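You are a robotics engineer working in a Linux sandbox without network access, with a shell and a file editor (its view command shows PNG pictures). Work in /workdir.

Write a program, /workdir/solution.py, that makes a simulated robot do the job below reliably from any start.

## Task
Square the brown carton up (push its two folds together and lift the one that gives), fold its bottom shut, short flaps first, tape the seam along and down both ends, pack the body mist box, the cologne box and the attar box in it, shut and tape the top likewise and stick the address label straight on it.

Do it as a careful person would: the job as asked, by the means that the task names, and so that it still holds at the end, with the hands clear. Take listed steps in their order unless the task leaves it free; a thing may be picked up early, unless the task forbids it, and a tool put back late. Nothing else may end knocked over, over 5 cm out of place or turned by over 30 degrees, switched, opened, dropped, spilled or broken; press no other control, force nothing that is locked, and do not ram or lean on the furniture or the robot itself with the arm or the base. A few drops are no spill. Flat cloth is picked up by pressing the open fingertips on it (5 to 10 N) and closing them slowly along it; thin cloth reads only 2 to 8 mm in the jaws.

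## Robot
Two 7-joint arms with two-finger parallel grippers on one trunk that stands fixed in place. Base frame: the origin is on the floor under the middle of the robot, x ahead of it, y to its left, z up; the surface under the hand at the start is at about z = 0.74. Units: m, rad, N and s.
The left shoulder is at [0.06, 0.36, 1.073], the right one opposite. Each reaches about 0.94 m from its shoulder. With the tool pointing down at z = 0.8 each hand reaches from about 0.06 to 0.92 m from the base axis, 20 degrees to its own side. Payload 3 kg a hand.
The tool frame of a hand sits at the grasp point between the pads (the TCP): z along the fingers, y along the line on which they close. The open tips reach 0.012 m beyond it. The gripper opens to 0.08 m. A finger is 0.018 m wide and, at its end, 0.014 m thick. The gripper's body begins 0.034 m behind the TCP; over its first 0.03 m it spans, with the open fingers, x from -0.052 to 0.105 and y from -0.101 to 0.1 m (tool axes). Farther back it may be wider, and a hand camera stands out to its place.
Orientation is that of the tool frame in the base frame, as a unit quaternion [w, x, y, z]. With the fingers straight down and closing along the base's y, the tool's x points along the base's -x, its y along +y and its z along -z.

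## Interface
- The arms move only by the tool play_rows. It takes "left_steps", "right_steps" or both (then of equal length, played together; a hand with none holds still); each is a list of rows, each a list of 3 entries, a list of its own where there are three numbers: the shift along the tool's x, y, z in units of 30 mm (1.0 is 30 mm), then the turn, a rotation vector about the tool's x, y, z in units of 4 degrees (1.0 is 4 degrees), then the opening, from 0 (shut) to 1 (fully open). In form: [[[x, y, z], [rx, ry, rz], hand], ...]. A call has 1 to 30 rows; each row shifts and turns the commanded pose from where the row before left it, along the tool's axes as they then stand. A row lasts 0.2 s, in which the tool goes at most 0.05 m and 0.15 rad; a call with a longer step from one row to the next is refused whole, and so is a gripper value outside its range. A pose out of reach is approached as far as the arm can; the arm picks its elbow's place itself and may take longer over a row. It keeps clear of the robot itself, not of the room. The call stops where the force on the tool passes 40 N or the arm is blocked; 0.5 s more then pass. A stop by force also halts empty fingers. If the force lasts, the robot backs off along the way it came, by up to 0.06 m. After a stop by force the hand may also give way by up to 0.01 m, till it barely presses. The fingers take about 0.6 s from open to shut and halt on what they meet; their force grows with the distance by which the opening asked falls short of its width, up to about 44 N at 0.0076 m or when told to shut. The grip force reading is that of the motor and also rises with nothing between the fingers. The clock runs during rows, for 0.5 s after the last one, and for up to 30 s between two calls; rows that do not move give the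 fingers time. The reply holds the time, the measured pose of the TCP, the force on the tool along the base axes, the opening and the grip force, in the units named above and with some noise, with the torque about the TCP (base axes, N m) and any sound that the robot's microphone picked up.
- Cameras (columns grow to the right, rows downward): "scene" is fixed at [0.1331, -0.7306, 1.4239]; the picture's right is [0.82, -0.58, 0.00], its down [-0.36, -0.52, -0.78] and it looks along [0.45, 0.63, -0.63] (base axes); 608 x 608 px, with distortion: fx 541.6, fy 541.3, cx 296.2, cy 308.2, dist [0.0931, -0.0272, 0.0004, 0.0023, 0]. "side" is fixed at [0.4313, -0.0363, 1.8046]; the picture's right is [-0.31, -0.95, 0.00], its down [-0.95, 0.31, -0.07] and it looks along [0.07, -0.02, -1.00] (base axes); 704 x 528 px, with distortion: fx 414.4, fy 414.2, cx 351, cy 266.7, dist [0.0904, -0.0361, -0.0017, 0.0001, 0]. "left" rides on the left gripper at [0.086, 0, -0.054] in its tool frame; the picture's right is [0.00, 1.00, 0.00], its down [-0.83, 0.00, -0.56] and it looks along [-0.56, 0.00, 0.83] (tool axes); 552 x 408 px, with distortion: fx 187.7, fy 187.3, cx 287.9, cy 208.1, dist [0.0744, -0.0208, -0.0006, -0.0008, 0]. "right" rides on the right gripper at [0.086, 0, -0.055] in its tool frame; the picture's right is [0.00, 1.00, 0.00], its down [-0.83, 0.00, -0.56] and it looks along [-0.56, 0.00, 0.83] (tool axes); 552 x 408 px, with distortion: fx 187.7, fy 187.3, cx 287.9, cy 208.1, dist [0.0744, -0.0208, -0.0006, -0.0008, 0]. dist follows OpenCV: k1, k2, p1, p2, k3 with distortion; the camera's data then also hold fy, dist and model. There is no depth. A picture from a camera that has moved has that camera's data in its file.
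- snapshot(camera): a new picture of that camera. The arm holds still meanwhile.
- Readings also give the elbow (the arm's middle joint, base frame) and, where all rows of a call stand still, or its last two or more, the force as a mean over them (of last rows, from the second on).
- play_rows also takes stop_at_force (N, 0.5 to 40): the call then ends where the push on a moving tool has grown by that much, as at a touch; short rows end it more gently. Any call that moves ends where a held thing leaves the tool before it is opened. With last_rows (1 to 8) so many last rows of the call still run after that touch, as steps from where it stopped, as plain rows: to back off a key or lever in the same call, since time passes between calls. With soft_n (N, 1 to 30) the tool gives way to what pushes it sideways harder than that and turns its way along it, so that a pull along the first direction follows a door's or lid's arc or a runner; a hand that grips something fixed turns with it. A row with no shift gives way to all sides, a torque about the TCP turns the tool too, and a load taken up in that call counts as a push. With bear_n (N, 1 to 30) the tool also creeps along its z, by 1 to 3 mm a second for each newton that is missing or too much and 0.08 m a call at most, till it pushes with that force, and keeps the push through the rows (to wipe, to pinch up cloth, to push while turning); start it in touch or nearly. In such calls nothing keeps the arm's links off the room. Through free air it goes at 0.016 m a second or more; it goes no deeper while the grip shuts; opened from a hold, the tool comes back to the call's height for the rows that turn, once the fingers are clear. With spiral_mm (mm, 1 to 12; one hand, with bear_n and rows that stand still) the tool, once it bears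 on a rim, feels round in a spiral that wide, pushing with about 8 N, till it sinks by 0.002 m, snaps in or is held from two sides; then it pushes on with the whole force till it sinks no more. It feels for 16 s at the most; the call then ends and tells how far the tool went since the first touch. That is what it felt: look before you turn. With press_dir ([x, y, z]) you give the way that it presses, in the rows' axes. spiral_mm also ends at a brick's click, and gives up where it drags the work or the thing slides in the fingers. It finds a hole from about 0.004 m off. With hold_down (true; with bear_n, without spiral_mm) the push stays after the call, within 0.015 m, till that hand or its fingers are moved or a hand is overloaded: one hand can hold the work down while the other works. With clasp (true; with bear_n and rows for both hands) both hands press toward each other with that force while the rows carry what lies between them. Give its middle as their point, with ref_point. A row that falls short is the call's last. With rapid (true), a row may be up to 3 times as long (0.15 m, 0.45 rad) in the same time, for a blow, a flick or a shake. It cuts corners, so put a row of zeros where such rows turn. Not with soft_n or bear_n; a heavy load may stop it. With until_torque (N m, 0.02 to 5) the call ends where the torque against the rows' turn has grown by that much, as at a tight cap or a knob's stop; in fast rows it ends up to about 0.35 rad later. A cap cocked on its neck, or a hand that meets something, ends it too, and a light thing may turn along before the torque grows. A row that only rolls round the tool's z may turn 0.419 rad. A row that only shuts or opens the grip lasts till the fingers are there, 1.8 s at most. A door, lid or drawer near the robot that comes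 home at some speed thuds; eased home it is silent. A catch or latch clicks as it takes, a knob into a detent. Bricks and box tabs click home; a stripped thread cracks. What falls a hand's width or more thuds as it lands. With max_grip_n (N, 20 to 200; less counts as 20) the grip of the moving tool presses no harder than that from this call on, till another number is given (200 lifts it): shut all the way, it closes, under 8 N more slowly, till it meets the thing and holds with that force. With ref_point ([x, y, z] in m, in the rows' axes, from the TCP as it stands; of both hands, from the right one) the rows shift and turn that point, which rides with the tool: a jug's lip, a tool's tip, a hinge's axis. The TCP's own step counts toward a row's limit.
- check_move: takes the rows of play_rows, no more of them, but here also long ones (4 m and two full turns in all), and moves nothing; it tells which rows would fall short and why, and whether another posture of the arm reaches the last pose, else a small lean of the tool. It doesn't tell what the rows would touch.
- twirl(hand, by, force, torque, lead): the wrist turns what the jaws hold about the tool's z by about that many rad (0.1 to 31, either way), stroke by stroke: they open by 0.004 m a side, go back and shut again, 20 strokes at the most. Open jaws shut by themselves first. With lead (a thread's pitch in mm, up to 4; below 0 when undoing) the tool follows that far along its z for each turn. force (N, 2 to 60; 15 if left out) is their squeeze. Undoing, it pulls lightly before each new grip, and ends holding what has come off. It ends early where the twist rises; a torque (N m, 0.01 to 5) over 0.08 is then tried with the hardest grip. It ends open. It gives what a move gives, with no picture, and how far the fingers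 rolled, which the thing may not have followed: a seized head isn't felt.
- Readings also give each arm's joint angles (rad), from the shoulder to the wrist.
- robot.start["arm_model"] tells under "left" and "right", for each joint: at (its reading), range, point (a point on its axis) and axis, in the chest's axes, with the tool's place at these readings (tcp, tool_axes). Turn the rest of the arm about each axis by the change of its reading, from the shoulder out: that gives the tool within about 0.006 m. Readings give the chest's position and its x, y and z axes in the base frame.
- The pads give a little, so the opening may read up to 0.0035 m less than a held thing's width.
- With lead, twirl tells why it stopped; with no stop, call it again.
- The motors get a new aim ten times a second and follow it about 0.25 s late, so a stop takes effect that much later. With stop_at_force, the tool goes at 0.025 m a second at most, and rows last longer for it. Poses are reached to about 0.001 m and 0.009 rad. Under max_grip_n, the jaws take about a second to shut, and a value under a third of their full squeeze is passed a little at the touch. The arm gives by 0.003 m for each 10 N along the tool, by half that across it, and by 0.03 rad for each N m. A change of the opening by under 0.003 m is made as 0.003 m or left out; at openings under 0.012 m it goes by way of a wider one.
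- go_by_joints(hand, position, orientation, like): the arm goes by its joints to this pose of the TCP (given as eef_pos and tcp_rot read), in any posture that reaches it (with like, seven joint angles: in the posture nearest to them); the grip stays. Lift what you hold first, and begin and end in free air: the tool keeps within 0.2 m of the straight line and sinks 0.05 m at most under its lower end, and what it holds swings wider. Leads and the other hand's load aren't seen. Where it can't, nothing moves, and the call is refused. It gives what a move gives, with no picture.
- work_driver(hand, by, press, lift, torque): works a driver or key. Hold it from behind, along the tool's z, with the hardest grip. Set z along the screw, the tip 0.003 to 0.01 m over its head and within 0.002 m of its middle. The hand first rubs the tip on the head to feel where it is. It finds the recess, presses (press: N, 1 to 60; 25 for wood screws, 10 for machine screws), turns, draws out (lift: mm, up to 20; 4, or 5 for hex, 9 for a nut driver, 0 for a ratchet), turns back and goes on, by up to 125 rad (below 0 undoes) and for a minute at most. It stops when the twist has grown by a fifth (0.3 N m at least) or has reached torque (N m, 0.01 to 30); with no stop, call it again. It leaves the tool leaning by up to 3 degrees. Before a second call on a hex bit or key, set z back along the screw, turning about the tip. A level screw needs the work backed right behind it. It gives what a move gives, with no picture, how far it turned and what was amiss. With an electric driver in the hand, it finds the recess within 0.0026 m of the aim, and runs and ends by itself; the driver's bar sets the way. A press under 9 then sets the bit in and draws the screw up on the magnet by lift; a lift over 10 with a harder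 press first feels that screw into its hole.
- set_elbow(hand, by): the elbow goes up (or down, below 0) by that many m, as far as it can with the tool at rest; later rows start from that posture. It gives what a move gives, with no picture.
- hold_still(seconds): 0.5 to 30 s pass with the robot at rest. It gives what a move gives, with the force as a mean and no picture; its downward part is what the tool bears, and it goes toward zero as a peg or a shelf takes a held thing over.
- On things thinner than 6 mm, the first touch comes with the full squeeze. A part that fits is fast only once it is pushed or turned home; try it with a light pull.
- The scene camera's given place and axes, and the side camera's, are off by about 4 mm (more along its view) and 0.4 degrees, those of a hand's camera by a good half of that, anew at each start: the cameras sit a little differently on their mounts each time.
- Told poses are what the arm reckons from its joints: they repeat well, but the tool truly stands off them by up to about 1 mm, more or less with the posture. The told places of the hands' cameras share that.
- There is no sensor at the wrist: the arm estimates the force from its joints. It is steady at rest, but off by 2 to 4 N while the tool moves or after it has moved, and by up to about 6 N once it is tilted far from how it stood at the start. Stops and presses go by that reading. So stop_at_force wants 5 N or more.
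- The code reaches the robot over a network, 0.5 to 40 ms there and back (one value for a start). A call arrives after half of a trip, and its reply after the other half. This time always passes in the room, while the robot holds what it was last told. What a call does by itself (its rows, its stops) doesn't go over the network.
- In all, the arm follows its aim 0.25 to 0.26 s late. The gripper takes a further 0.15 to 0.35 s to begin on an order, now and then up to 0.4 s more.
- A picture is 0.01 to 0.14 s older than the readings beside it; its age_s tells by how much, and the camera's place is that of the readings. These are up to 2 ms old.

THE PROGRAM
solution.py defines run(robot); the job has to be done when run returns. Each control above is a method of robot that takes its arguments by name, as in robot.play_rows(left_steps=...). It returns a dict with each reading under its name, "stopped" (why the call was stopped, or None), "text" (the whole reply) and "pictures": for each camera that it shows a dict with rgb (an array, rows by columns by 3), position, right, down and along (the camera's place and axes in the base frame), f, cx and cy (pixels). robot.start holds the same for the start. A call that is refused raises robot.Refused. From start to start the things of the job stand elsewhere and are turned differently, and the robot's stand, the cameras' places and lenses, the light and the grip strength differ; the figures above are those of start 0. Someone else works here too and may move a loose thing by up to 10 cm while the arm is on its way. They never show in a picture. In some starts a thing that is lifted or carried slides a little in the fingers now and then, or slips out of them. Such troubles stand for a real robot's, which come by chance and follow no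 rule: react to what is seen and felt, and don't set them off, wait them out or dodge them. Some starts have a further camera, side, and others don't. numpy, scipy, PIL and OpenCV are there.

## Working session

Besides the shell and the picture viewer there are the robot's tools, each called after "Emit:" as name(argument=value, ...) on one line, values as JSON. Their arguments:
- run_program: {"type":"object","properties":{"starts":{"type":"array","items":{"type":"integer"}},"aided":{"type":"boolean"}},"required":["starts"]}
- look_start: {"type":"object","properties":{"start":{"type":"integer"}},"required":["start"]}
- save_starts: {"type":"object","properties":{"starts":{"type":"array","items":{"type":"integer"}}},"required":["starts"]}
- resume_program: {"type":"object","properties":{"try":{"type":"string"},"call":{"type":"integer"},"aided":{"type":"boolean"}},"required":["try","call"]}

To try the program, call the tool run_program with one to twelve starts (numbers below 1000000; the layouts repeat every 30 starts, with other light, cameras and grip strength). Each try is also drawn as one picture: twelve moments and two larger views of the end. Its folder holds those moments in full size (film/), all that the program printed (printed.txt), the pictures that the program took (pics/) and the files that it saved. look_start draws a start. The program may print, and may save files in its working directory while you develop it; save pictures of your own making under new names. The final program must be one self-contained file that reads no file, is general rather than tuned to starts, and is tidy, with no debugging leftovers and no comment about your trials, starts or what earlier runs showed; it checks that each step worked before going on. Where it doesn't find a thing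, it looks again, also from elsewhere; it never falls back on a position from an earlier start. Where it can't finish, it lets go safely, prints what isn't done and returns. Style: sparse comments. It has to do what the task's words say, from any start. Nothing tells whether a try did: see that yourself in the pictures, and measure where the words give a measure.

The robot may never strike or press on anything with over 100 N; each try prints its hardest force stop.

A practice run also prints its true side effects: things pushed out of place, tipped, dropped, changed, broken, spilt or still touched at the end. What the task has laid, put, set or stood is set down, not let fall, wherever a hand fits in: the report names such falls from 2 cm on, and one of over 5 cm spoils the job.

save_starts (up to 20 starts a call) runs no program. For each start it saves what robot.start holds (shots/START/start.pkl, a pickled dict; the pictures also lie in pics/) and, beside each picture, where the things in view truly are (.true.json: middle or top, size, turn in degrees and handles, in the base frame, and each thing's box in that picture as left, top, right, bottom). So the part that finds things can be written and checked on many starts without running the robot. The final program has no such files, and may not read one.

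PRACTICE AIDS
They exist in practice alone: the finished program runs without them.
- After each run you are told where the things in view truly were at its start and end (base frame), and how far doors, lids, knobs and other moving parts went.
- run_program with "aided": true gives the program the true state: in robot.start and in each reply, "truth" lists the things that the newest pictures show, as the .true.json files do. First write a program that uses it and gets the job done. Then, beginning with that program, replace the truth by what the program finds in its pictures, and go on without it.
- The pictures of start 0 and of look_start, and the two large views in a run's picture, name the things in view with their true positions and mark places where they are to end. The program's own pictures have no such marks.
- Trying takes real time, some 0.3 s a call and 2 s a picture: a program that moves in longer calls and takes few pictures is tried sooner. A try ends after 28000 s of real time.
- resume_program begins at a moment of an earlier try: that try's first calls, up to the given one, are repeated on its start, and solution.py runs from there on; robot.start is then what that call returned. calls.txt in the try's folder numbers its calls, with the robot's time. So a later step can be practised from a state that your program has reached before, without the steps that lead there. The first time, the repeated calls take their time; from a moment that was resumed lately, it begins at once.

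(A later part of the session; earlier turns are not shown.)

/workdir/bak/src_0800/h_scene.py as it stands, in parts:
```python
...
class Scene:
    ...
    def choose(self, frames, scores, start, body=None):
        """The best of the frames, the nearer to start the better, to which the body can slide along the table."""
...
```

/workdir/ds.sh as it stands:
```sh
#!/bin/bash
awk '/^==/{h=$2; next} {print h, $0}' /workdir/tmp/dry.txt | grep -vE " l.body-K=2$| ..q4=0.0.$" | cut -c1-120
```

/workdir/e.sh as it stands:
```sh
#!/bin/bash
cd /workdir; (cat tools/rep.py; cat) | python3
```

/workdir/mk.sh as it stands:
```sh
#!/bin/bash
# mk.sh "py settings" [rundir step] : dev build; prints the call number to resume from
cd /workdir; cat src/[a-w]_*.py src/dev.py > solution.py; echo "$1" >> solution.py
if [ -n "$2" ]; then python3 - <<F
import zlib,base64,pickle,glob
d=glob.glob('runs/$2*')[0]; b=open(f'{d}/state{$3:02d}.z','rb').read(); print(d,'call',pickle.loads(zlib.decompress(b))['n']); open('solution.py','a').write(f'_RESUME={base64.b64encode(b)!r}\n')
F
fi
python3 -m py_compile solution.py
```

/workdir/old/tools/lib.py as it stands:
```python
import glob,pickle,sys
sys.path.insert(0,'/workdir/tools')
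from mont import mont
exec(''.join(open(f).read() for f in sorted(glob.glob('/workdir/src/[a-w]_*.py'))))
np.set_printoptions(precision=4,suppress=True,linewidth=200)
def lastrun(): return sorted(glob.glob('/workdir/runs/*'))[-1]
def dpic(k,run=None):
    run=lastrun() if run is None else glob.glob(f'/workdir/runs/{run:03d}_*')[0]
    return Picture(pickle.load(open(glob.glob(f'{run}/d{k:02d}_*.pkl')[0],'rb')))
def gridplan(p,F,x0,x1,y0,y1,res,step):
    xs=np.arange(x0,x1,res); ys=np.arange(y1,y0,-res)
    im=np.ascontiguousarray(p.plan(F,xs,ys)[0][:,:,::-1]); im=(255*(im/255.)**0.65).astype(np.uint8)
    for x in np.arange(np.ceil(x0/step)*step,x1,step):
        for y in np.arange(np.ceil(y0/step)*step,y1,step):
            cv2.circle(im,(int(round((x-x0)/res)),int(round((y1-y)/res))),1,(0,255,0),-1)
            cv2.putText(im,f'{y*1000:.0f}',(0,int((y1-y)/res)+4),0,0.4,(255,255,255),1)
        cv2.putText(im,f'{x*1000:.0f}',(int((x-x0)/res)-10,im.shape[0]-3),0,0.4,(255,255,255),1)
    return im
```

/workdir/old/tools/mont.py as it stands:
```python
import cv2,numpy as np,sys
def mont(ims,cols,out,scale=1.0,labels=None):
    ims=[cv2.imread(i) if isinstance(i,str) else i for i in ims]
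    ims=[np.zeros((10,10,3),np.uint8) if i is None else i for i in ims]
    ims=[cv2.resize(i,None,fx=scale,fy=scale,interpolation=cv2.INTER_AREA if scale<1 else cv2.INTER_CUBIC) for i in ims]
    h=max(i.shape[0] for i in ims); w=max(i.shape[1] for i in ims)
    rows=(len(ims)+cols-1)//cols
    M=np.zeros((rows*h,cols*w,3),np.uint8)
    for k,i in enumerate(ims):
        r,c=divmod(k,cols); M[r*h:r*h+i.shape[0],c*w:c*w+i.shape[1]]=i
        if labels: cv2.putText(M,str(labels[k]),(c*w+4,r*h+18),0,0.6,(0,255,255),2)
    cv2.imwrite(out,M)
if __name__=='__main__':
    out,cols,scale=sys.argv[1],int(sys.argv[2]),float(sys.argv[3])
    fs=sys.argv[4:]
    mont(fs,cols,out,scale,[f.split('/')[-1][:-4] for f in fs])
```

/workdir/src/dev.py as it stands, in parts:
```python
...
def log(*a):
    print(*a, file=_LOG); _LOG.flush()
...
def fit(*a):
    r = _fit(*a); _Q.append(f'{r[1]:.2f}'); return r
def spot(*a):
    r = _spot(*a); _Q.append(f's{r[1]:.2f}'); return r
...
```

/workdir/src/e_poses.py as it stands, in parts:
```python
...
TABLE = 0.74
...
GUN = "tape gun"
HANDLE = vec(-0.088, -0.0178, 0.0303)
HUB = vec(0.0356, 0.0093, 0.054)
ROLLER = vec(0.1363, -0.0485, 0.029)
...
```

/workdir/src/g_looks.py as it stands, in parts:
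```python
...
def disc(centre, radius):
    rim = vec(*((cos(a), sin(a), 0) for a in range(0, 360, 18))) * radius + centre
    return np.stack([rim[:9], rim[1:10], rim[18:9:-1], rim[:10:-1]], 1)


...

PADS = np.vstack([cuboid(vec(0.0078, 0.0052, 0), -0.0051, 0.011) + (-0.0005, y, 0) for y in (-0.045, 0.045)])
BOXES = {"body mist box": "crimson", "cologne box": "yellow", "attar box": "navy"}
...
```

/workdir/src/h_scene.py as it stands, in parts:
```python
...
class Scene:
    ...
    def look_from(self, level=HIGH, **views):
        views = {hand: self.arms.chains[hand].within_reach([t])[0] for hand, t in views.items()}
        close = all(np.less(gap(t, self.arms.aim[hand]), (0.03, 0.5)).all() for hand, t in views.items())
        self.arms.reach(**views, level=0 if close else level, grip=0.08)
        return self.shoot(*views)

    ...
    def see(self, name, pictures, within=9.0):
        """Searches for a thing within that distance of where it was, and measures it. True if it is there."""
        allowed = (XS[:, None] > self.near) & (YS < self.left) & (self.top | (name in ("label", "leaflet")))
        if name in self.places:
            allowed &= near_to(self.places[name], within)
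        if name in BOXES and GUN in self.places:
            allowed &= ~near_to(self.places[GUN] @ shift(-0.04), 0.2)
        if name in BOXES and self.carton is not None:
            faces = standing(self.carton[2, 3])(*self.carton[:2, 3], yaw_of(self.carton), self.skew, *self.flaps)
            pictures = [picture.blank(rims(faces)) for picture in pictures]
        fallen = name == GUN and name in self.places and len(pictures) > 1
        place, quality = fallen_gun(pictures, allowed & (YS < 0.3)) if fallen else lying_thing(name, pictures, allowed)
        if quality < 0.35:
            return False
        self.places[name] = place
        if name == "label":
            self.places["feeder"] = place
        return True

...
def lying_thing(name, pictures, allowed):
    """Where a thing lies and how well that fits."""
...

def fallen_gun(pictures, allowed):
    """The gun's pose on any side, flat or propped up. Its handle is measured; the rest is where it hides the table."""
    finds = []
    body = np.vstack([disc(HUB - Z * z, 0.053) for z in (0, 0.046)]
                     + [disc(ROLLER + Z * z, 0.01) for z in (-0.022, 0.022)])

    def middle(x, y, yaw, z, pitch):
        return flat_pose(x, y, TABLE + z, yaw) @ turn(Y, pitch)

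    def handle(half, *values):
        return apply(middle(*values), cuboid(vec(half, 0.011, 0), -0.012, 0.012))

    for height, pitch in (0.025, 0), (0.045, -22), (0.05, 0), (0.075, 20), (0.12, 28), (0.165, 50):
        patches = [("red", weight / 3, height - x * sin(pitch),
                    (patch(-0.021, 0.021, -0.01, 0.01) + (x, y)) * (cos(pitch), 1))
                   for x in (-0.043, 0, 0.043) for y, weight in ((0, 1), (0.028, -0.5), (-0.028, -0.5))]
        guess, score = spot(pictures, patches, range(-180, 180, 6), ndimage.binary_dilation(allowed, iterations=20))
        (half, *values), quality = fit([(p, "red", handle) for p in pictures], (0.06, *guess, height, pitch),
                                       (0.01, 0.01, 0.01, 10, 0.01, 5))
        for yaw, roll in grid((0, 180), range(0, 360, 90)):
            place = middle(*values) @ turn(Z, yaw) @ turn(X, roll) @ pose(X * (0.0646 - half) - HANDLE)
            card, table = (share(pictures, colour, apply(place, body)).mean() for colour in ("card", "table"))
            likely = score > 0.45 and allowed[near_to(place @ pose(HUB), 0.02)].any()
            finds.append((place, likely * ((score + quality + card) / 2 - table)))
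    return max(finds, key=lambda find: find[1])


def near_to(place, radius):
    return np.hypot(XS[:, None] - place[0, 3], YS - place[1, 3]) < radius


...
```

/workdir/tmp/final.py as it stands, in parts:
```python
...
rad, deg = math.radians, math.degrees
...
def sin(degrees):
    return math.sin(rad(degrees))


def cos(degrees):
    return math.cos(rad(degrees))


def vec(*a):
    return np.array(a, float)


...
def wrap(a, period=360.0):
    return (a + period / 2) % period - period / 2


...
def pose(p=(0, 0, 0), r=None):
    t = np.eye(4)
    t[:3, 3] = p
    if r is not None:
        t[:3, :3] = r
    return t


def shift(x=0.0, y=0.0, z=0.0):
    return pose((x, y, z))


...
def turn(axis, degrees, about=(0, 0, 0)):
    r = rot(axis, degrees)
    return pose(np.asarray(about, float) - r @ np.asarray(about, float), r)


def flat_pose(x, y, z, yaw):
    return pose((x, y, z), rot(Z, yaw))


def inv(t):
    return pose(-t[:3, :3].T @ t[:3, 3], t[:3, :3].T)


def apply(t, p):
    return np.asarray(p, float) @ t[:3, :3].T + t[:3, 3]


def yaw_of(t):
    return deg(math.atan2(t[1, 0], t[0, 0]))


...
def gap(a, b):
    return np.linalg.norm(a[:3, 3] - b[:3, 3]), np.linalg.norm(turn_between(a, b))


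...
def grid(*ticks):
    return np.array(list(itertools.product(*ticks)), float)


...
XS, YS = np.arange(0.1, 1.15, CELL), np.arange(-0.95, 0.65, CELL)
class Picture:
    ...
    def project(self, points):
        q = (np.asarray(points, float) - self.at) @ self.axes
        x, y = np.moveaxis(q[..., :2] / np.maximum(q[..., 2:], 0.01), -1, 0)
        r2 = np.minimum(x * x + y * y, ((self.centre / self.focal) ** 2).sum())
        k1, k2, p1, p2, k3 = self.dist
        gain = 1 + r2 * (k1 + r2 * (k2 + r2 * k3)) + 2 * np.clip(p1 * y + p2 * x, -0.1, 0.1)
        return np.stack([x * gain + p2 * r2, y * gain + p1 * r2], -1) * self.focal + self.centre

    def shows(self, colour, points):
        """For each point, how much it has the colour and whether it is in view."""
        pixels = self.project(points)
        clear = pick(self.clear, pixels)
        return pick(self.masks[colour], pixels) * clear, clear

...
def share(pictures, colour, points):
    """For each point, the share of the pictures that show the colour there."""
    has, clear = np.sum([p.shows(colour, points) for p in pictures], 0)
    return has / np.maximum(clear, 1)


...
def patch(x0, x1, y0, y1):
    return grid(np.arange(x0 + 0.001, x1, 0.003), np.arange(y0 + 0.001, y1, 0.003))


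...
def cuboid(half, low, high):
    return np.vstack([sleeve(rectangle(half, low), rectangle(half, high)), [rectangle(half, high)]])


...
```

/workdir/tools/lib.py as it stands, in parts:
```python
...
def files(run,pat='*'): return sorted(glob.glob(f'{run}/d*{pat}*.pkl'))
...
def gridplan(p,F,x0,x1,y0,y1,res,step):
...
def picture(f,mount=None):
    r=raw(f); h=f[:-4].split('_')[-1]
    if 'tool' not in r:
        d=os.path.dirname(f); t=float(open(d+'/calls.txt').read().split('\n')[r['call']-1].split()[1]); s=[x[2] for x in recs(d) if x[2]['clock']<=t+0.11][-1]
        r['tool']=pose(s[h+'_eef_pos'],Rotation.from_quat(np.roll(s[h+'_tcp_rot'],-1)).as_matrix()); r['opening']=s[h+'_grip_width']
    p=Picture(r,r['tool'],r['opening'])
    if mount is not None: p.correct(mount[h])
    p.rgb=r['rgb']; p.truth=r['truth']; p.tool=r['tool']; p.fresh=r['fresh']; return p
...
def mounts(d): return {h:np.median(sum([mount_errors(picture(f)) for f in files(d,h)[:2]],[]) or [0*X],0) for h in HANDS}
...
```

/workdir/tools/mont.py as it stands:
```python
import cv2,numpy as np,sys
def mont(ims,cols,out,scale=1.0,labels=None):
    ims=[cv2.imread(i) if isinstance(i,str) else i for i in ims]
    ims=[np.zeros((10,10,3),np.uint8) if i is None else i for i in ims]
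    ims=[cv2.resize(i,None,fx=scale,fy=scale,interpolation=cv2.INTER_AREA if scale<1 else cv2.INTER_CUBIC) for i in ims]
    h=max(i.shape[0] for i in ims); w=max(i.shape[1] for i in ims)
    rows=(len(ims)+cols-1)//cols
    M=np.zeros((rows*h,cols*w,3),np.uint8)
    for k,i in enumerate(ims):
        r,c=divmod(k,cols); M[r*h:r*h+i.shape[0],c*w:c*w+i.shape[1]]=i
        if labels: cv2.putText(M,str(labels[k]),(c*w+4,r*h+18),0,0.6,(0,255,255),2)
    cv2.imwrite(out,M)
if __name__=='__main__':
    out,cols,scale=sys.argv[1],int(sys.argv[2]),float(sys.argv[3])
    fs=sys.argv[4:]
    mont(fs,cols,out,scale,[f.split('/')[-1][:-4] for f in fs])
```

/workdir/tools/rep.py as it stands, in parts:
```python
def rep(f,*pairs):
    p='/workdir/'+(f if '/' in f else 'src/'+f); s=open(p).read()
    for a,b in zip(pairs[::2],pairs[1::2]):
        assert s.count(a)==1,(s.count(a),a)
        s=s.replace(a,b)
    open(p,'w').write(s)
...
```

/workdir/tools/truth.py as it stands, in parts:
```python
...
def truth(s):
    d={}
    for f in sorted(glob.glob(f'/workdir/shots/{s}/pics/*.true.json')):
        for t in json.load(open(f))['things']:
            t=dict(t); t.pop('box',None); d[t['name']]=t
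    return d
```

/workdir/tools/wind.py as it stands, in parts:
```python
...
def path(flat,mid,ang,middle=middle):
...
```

View /workdir/tmp/a.png

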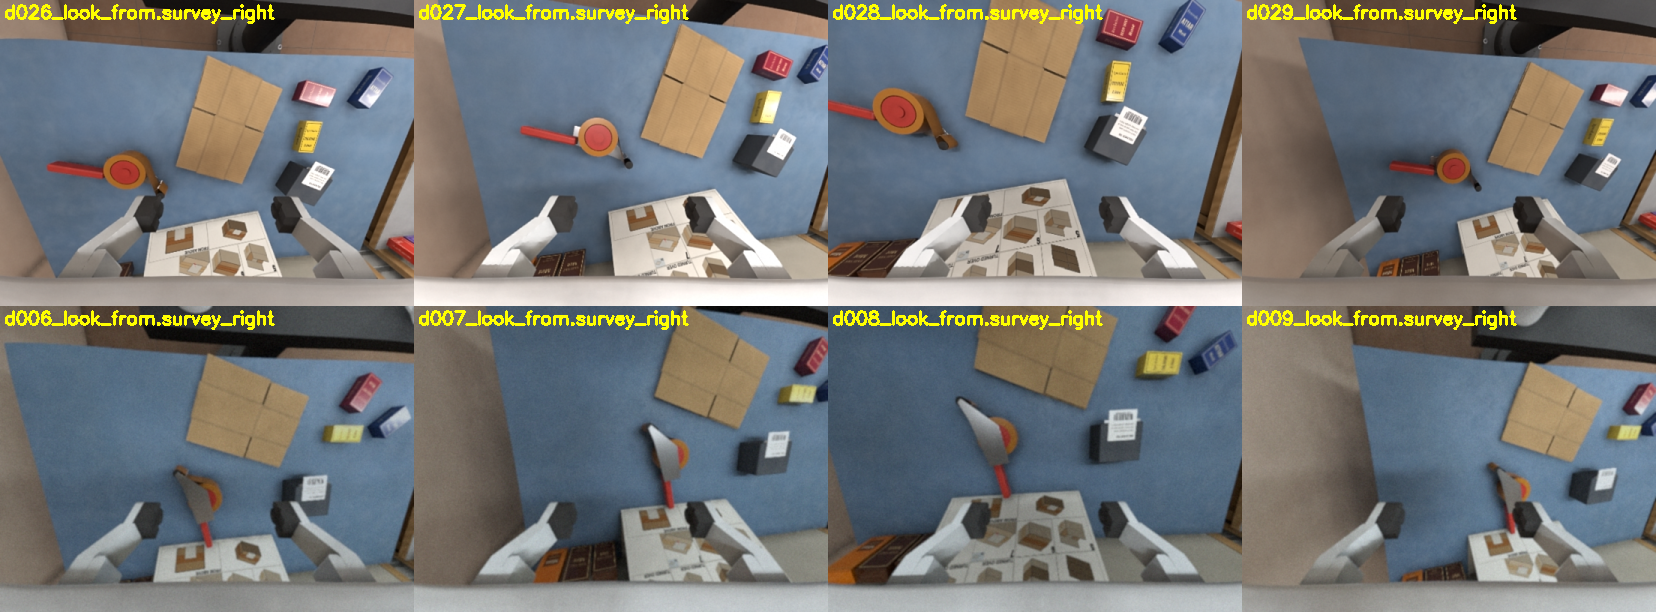

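```bash
cd /workdir && cat > tmp/x.py <<'E'
exec(open('/workdir/tools/lib.py').read())
d='/workdir/runs/078_start105'; m=mounts(d); ims=[]
for f in files(d,'007')+files(d,'008'):
    p=picture(f,m); t=p.truth['red tape gun']; print(t)
    F=flat_pose(*t['centre'],t['yaw'])@turn(Y,-2)@turn(X,180)@shift(z=-0.029)
    ims.append(gridplan(p,F,-0.17,0.17,-0.08,0.08,0.0004,0.02))
cv2.imwrite('/workdir/tmp/a.png',np.vstack(ims))
E
python3 tmp/x.py; ./ds.sh | head -40
```

```text
{'name': 'red tape gun', 'centre': [0.672, -0.348, 0.768], 'size': [0.307, 0.125, 0.058], 'yaw': -168.0, 'tilt': 178, 'foot_top_z': [0.734, 0.803], 'handles': [[0.767, -0.346, 0.765]]}
{'name': 'red tape gun', 'centre': [0.672, -0.348, 0.768], 'size': [0.307, 0.125, 0.058], 'yaw': -168.0, 'tilt': 178, 'foot_top_z': [0.734, 0.803], 'handles': [[0.767, -0.346, 0.765]]}
1   11.take_label:717<stick_label r.JUMP=-32
4   11.lay_label:738<stick_label r.JUMP=-27
7   1.carry:405<put l.JUMP=-29
12   1.squeeze:478<erect r.cam-tape=8
17   1.lay_out:463<squeeze ARMS=6
17   1.lay_out:464<squeeze ARMS=6
17   1.lay_out:466<squeeze ARMS=7
19   3.fold_long:584<shut ARMS=6
22   11.take_label:717<stick_label r.JUMP=-28
27   11.lay_label:754<stick_label r.JUMP=-195
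```

View /workdir/tmp/a.png

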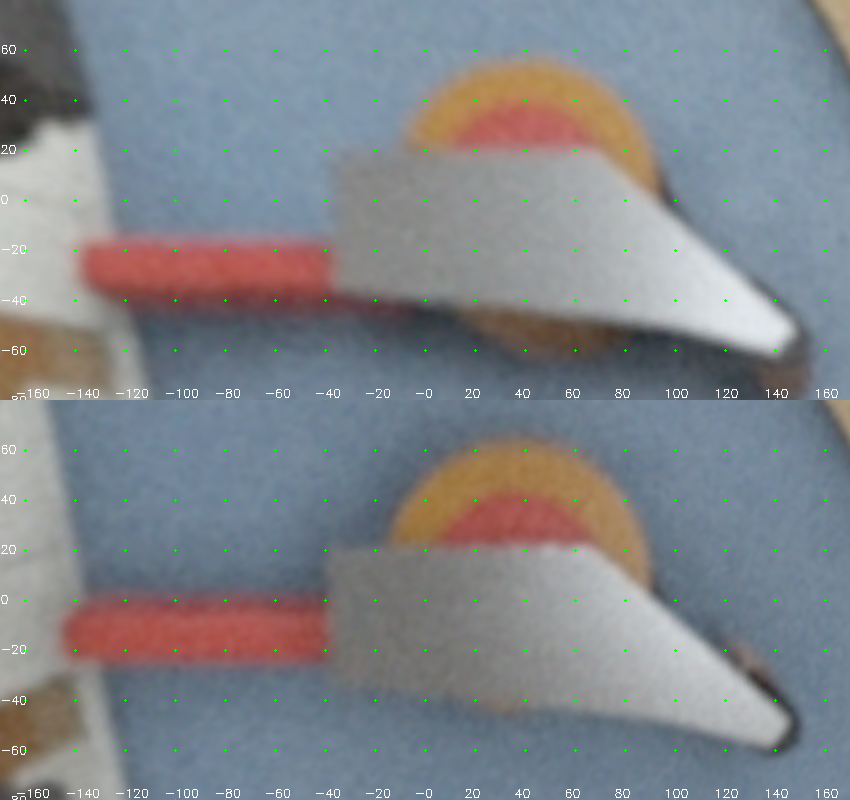

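```bash
cd /workdir && grep -c == tmp/dry.txt; grep -A2 "^== 27" tmp/dry_old.txt | cut -c1-100; grep -c "^pic.*survey\.\(find_lost\|fetch\)\|^pic.*look_from.survey" runs/0[5-7]*/log.txt | awk -F: '$2>7' | wc -l
```

```text
30
== 27 near 0.27 t=858 calls=423 pics=63 jumps=24 cpu=28 b(0.46,-0.02,-149)0.8 e(0.45,-0.01,-123)1.0 
  11.lay_label:687<stick_label r.JUMP=-195
== 28 near 0.38 t=843 calls=419 pics=63 jumps=25 cpu=26 b(0.51,-0.10,-157)0.8 e(0.51,-0.10,-144)1.0 
38
```

```bash
cd /workdir && ./e.sh <<'E'
rep('g_looks.py','''PADS = np.vstack''','''def gun_parts():
    """Points that fill the gun's handle, hub, roll of tape and side plate."""
    points = grid(np.arange(-0.152, 0.15, 0.004), np.arange(-0.06, 0.065, 0.004), np.arange(0.001, 0.055, 0.004))
    (x, y, z), radius = points.T, np.linalg.norm((points - HUB)[:, :2], axis=1)
    plate = (x > -0.038) & (y > -0.037 - 0.14 * x) & (y < np.interp(x, (0.067, 0.148), (0.02, -0.05)))
    return [points[part] for part in ((np.abs(points - HANDLE) < (0.0646, 0.0106, 0.013)).all(1),
                                      (radius < 0.0367) & (z > 0.004), (abs(radius - 0.0455) < 0.0088) & (z > 0.004),
                                      plate & (z < 0.004))]


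GUN_PARTS = gun_parts()
PADS = np.vstack''')
rep('h_scene.py','''def fallen_gun(pictures, allowed):
    """The gun's pose on any side, flat or propped up. Its handle is measured; the rest is where it hides the table."""
    finds = []
    body = np.vstack([disc(HUB - Z * z, 0.053) for z in (0, 0.046)]
                     + [disc(ROLLER + Z * z, 0.01) for z in (-0.022, 0.022)])
''','''def like_gun(pictures, place):
    """How well the pictures show the parts of a gun in that pose, each in its colour where no other part hides it."""
    points, parts = apply(place, np.vstack(GUN_PARTS)), np.repeat(range(4), list(map(len, GUN_PARTS)))
    right, seen = np.zeros(4), np.zeros(4)
    for picture in pictures:
        order = np.linalg.norm(points - picture.at, axis=1).argsort()
        front = order[np.unique(picture.project(points[order]) // 3 @ (1, 9999), return_index=True)[1]]
        (red, card, table), (clear, *_) = zip(*(picture.shows(c, points[front]) for c in ("red", "card", "table")))
        right += np.bincount(parts[front], np.choose(parts[front], (red, red, card, clear - table - red)), 4)
        seen += np.bincount(parts[front], clear, 4)
    return np.average(right / (seen + 1), weights=seen ** 0.5 + 1e-9)


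def fallen_gun(pictures, allowed):
    """The gun's pose on any side, flat or propped up: its handle is measured, and the rest tried round that."""
    finds = []
''','''            card, table = (share(pictures, colour, apply(place, body)).mean() for colour in ("card", "table"))
            likely = score > 0.45 and allowed[near_to(place @ pose(HUB), 0.02)].any()
            finds.append((place, likely * ((score + quality + card) / 2 - table)))
    return max(finds, key=lambda find: find[1])
''','''            if score > 0.4 and allowed[near_to(place @ pose(HUB), 0.02)].any():
                finds.append((place, like_gun(pictures, place) + 0.2 * (quality - 1)))
    return max(finds, key=lambda find: find[1], default=(None, 0))
''')
E
cat > tools/evalg.py <<'E'
import sys,re; sys.path.insert(0,'/workdir/tools'); exec(open('/workdir/tools/lib.py').read())
cases=[]
for lg in sorted(glob.glob('/workdir/runs/*/log.txt')):
    d=os.path.dirname(lg)
    if int(d.split('/')[-1][:3])<58: continue
    pics=[]
    for l in open(lg):
        if l.startswith('pic'): pics=pics+[int(l.split()[1])] if 'survey' in l else []
        if l.startswith('@see'):
            if l.startswith('@see tape') and len(re.findall(' s[0-9]',l))>2 and len(pics)>=4: cases.append((d,pics))
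            pics=[]
def one(d,pics):
    global like_gun
    fs=[files(d,f'{k:03d}_')[0] for k in pics]; m=mounts(d); ps=[picture(f,m) for f in fs]; t=ps[-1].truth.get('red tape gun'); t0=time.time(); all=[]; f0=like_gun
    def like_gun(p,P): all.append((f0(p,P),P)); return all[-1][0]
    P,q=fallen_gun(ps,(XS[:,None]>0.23)&(YS<0.3)&(XS[:,None]<1.0)); like_gun=f0
    if P is None: return 1,f'{d[14:]} {pics[0]} NONE {t}'
    e=(apply(P,Z*.029)-t['centre'])*1000; dy=wrap(yaw_of(P)-t['yaw']); tilt=deg(math.acos(P[2,2]))
    rival=max([s for s,Q in all if gap(P,Q)[0]>0.06 or gap(P,Q)[1]>0.9],default=0); s=f0(ps,P)
    bad=np.abs(e).max()>12 or abs(dy)>8 or abs(tilt-t['tilt'])>15
    return bad+1-(s-rival),f"{d[14:]} {pics[0]} n{len(pics)} q{q:.2f} like {s:.2f}/{rival:.2f} {e.round().astype(int).tolist()} {dy:.0f} tilt {tilt:.0f}/{t['tilt']} {time.time()-t0:.0f}s"
if __name__=='__main__':
    import multiprocessing as mp
    seen=set(); use=[]
    for d,pics in cases:
        f=files(d,f'{pics[-1]:03d}_'); t=f and pickle.load(open(f[0],'rb'))['truth'].get('red tape gun')
        if not t: continue
        key=(d[-8:],round(t['centre'][0]/.03),round(t['centre'][1]/.03),round(t['tilt']/30))
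        if key not in seen: seen.add(key); use.append((d,pics))
    with mp.Pool(2) as p: res=sorted(p.starmap(one,use,1),reverse=True)
    print(len(res),'cases'); print('\n'.join(r[1] for r in res[:int(sys.argv[1])])); print('q',sorted(float(re.search(r' q(\S+)',r[1])[1]) for r in res if ' q' in r[1])[:12])
E
time OMP_NUM_THREADS=1 timeout 570 python3 tools/evalg.py 16
```

```text
70 cases
066_start40 79 n4 q0.85 like 0.91/0.90 [292, 791, 214] -152 tilt 132/0 12s
058_start27 21 n8 q0.26 like 0.41/0.38 [70, 30, 36] 116 tilt 90/90 10s
059_start27 7 n8 q0.35 like 0.46/0.41 [130, 15, 81] 172 tilt 90/90 10s
062_start27 15 n4 q0.71 like 0.85/0.77 [412, 843, 213] 155 tilt 49/176 12s
077_start114 80 n4 q0.63 like 0.69/0.59 [-11, 4, 24] 4 tilt 10/0 13s
060_start27 7 n8 q0.55 like 0.63/0.52 [-1, -4, 17] -1 tilt 90/90 12s
075_start106 3 n8 q0.57 like 0.62/0.50 [2, -4, 19] 2 tilt 90/90 13s
077_start110 42 n4 q0.64 like 0.69/0.55 [1, 0, 14] 0 tilt 6/0 13s
072_start97 111 n4 q0.67 like 0.71/0.56 [-5, 1, 18] 1 tilt 7/0 13s
077_start114 84 n4 q0.66 like 0.70/0.55 [-5, 1, 18] 2 tilt 7/0 12s
076_start91 14 n4 q0.72 like 0.75/0.58 [-7, 0, 13] 3 tilt 5/0 13s
074_start106 23 n8 q0.76 like 0.81/0.62 [126, 104, 77] -176 tilt 90/90 15s
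077_start117 34 n8 q0.66 like 0.71/0.53 [-1, 0, 25] 1 tilt 168/176 13s
062_start27 7 n8 q0.66 like 0.73/0.52 [-3, -1, 13] 1 tilt 90/90 13s
077_start114 72 n8 q0.75 like 0.80/0.57 [-5, 2, 13] 2 tilt 5/0 13s
077_start118 51 n8 q0.81 like 0.85/0.56 [188, 436, -394] -119 tilt 176/45 13s
q [0.26, 0.35, 0.47, 0.55, 0.57, 0.62, 0.63, 0.64, 0.65, 0.65, 0.66, 0.66]
real	8m2.994s
user	15m18.356s
sys	0m5.706s
```

```bash
cd /workdir && python3 tools/mont.py /workdir/tmp/a.png 4 0.7 runs/058_start27/d02[2468]*right.png runs/074_start106/d0{24,26,28,30}*right.png runs/066_start40/d0{79,80,81,82}*right.png
```

```text
(no output)
```

View /workdir/tmp/a.png

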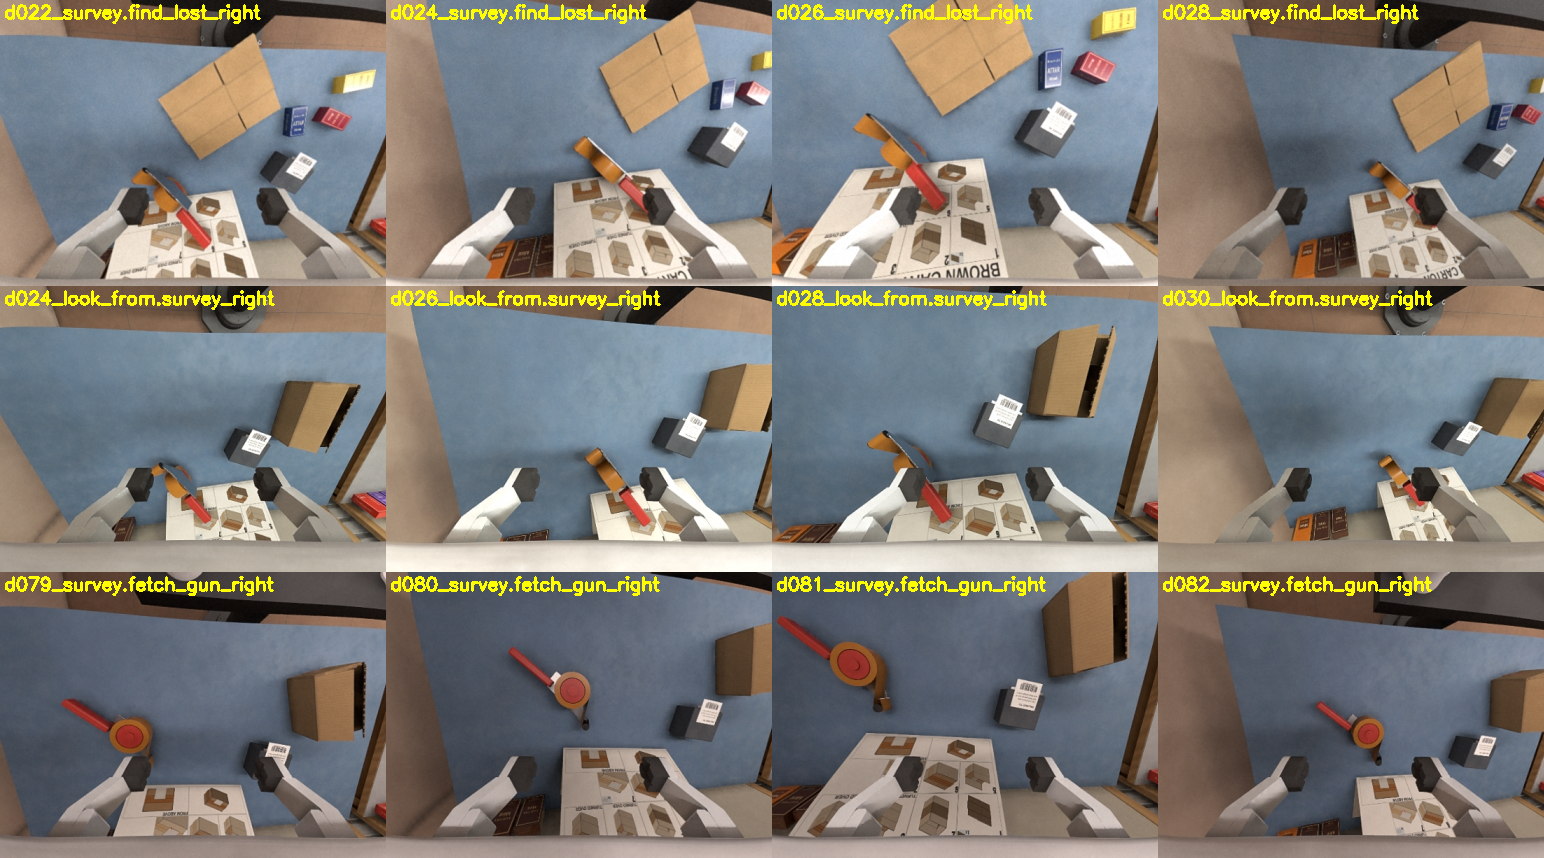

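```bash
cd /workdir && python3 - <<'E'
import re
s=open('src/h_scene.py').read()
a=s.index('def like_gun'); b=s.index('def near_to')
s=s[:a]+'''def gun_likeness(pictures, guess):
    """A measure, for poses near the guess, of how well each part of the gun shows its colour where it is not hidden."""
    points, parts = np.vstack(GUN_PARTS), np.repeat(range(4), list(map(len, GUN_PARTS)))
    fronts = []
    for picture in pictures:
        order = np.linalg.norm(apply(guess, points) - picture.at, axis=1).argsort()
        cells = picture.project(apply(guess, points[order])) // 3 @ (1, 9999)
        fronts.append(order[np.unique(cells, return_index=True)[1][::2]])
    parts = parts[np.hstack(fronts)]

    def likeness(place):
        (red, clear), (card, _), (table, _) = np.concatenate(
            [[picture.shows(colour, apply(place, points[front])) for colour in ("red", "card", "table")]
             for picture, front in zip(pictures, fronts)], 2)
        right = np.bincount(parts, np.choose(parts, (red, red, card, clear - table - red)))
        return np.average(right / (np.bincount(parts, clear) + 5), weights=np.bincount(parts) ** 0.5)

    return likeness


def fallen_gun(pictures, allowed, flat):
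    """The gun's pose on any side, flat or propped up: its handle is measured, and the rest is tried round that."""
    guesses = []

    def middle(x, y, yaw, z, pitch):
        return flat_pose(x, y, TABLE + z, yaw) @ turn(Y, pitch)

    def handle(half, *values):
        return apply(middle(*values), cuboid(vec(half, 0.011, 0), -0.012, 0.012))

    def likeness(place):
        return gun_likeness(pictures, place)(place)

    def refined(place):
        for size in 2, 2, 1, 1, 0.5:
            measure = gun_likeness(pictures, place)
            for axis in (X, Y, Z) * 2:
                for step in pose(axis * 0.003 * size), turn(axis, size * (2 + 4 * axis[0]), HANDLE):
                    place = max(place, place @ step, place @ inv(step), key=measure)
        return place

    for height, pitch in (0.025, 0), (0.045, -22), (0.05, 0), (0.075, 20), (0.12, 28), (0.165, 50):
        patches = [("red", weight / 3, height - x * sin(pitch),
                    (patch(-0.021, 0.021, -0.01, 0.01) + (x, y)) * (cos(pitch), 1))
                   for x in (-0.043, 0, 0.043) for y, weight in ((0, 1), (0.028, -0.5), (-0.028, -0.5))]
        guess, score = spot(pictures, patches, range(-180, 180, 6), ndimage.binary_dilation(allowed, iterations=20))
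        (half, *values), _ = fit([(p, "red", handle) for p in pictures], (0.06, *guess, height, pitch),
                                 (0.01, 0.01, 0.01, 10, 0.01, 5))
        for yaw, roll in grid((0, 180), range(0, 360, 90)):
            place = middle(*values) @ turn(Z, yaw) @ turn(X, roll) @ pose(X * (0.0646 - half) - HANDLE)
            if score > 0.4 and allowed[near_to(place @ pose(HUB), 0.02)].any():
                guesses.append(place)
    finds = [(place, likeness(place) - 0.2) for place in map(refined, sorted(guesses, key=likeness)[-4:])]
    return max([(flat, 0 if flat is None else likeness(flat) - 0.15), *finds], key=lambda find: find[1])


'''+s[b:]
s=s.replace('''        fallen = name == GUN and name in self.places and len(pictures) > 1
        place, quality = fallen_gun(pictures, allowed & (YS < 0.3)) if fallen else lying_thing(name, pictures, allowed)
''','''        place, quality = lying_thing(name, pictures, allowed)
        if name == GUN and name in self.places and len(pictures) > 1:
            place, quality = fallen_gun(pictures, allowed & (YS < 0.3), place)
''')
open('src/h_scene.py','w').write(s)
s=open('tools/evalg.py').read()
a=s.index('def one'); b=s.index("if __name__")
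s=s[:a]+'''def one(d,pics):
    fs=[files(d,f'{k:03d}_')[0] for k in pics]; m=mounts(d); ps=[picture(f,m) for f in fs]; t=ps[-1].truth.get('red tape gun'); t0=time.time()
    al=(XS[:,None]>0.23)&(YS<0.3)&(XS[:,None]<1.0); fl=lying_thing(GUN,ps,al)[0]; P,q=fallen_gun(ps,al,fl)
    if P is None: return 9,f'{d[14:]} {pics[0]} NONE {t}'
    e=(apply(P,HANDLE)-t['handles'][0])*1000; e2=(apply(P,Z*.029)-t['centre'])*1000; tilt=deg(math.acos(min(1,P[2,2])))
    bad=np.abs(e2).max()>10 or abs(tilt-t['tilt'])>15
    return bad+1-q,f"{d[14:]} {pics[0]} n{len(pics)} q{q:.2f} flat={P is fl} {e2.round().astype(int).tolist()} h{e.round().astype(int).tolist()} tilt {tilt:.0f}/{t['tilt']} fresh={any('red tape gun' in p.fresh for p in ps)} {time.time()-t0:.0f}s"
'''+s[b:]
s=s.replace("    with mp.Pool","    if len(sys.argv)>2: use=[u for u in use if re.search(sys.argv[2],f'{u[0][14:]}/{u[1][0]}')]\n    with mp.Pool")
open('tools/evalg.py','w').write(s)
E
time OMP_NUM_THREADS=1 timeout 570 python3 tools/evalg.py 30 '40/79|058.*/21|059|062|114|060.*/7|075|074|117/34|118/51|078'
```

```text
25 cases
059_start27 7 n8 q0.31 flat=False [129, 29, 41] h[2, -4, 34] tilt 86/90 fresh=True 15s
058_start27 21 n8 q0.33 flat=False [9, -11, 12] h[-55, -18, 32] tilt 121/90 fresh=True 15s
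074_start106 23 n8 q0.41 flat=False [-1, 2, -1] h[-5, -2, 1] tilt 107/90 fresh=True 15s
062_start27 15 n4 q0.53 flat=False [-7, 1, 9] h[-4, 7, 14] tilt 150/176 fresh=True 13s
077_start118 51 n8 q0.65 flat=False [189, 433, -394] h[352, 483, -386] tilt 177/45 fresh=False 14s
062_start27 33 n8 q0.43 flat=False [-2, 0, 1] h[-5, 1, -2] tilt 94/90 fresh=True 16s
060_start27 7 n8 q0.52 flat=False [-3, 3, 8] h[-2, 8, 5] tilt 91/90 fresh=True 16s
062_start27 7 n8 q0.58 flat=False [-1, 1, 3] h[-1, 7, 3] tilt 93/90 fresh=True 16s
078_start105 6 n4 q0.59 flat=False [2, 0, -3] h[-4, -2, -1] tilt 177/178 fresh=True 15s
078_start105 18 n4 q0.59 flat=False [1, -3, -3] h[-4, -5, -2] tilt 176/176 fresh=True 16s
078_start105 22 n4 q0.60 flat=False [1, -4, -1] h[-5, -3, 0] tilt 173/176 fresh=True 14s
078_start105 26 n4 q0.63 flat=True [-1, 0, 0] h[4, 5, 1] tilt 0/0 fresh=True 15s
075_start106 3 n8 q0.63 flat=False [-2, 3, -2] h[-8, 1, -2] tilt 96/90 fresh=False 15s
078_start105 36 n4 q0.65 flat=True [0, 1, 0] h[6, 0, 1] tilt 0/0 fresh=True 15s
078_start91 10 n4 q0.65 flat=False [-1, 1, -3] h[-4, -5, -2] tilt 171/173 fresh=True 15s
062_start27 41 n4 q0.65 flat=True [-3, -2, 0] h[-9, -4, 1] tilt 0/0 fresh=True 14s
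078_start91 14 n4 q0.66 flat=False [-1, 0, -4] h[-4, -6, -5] tilt 174/173 fresh=True 15s
074_start106 14 n8 q0.67 flat=False [-2, 1, 1] h[-7, 1, 0] tilt 176/176 fresh=True 15s
077_start117 34 n8 q0.67 flat=False [2, -2, 3] h[-2, -7, 6] tilt 177/176 fresh=True 17s
077_start114 97 n4 q0.71 flat=True [1, 2, 0] h[7, 3, 1] tilt 0/0 fresh=True 15s
066_start40 79 n4 q0.73 flat=True [0, 0, 0] h[3, 4, 1] tilt 0/0 fresh=True 14s
077_start114 84 n4 q0.73 flat=True [-1, 2, 0] h[2, 7, 1] tilt 0/0 fresh=True 14s
062_start27 55 n8 q0.74 flat=True [-2, -2, 0] h[3, -4, 1] tilt 0/0 fresh=True 16s
077_start114 72 n8 q0.74 flat=True [0, 2, 0] h[1, 6, 1] tilt 0/0 fresh=True 16s
077_start114 80 n4 q0.76 flat=True [0, 2, 0] h[3, 6, 1] tilt 0/0 fresh=True 15s
q [0.31, 0.33, 0.41, 0.43, 0.52, 0.53, 0.58, 0.59, 0.59, 0.6, 0.63, 0.63]
real	3m26.815s
user	6m16.397s
sys	0m3.483s
```

```bash
cd /workdir && ./e.sh <<'E'
rep('h_scene.py','likeness(place) - 0.2)','likeness(place) - 0.1)','likeness(flat) - 0.15)','likeness(flat) - 0.05)')
E
cp -r src bak/src_079; ./mk.sh "_FAILS=10; _PEEK=(3,11)"
```

```text
(no output)
```

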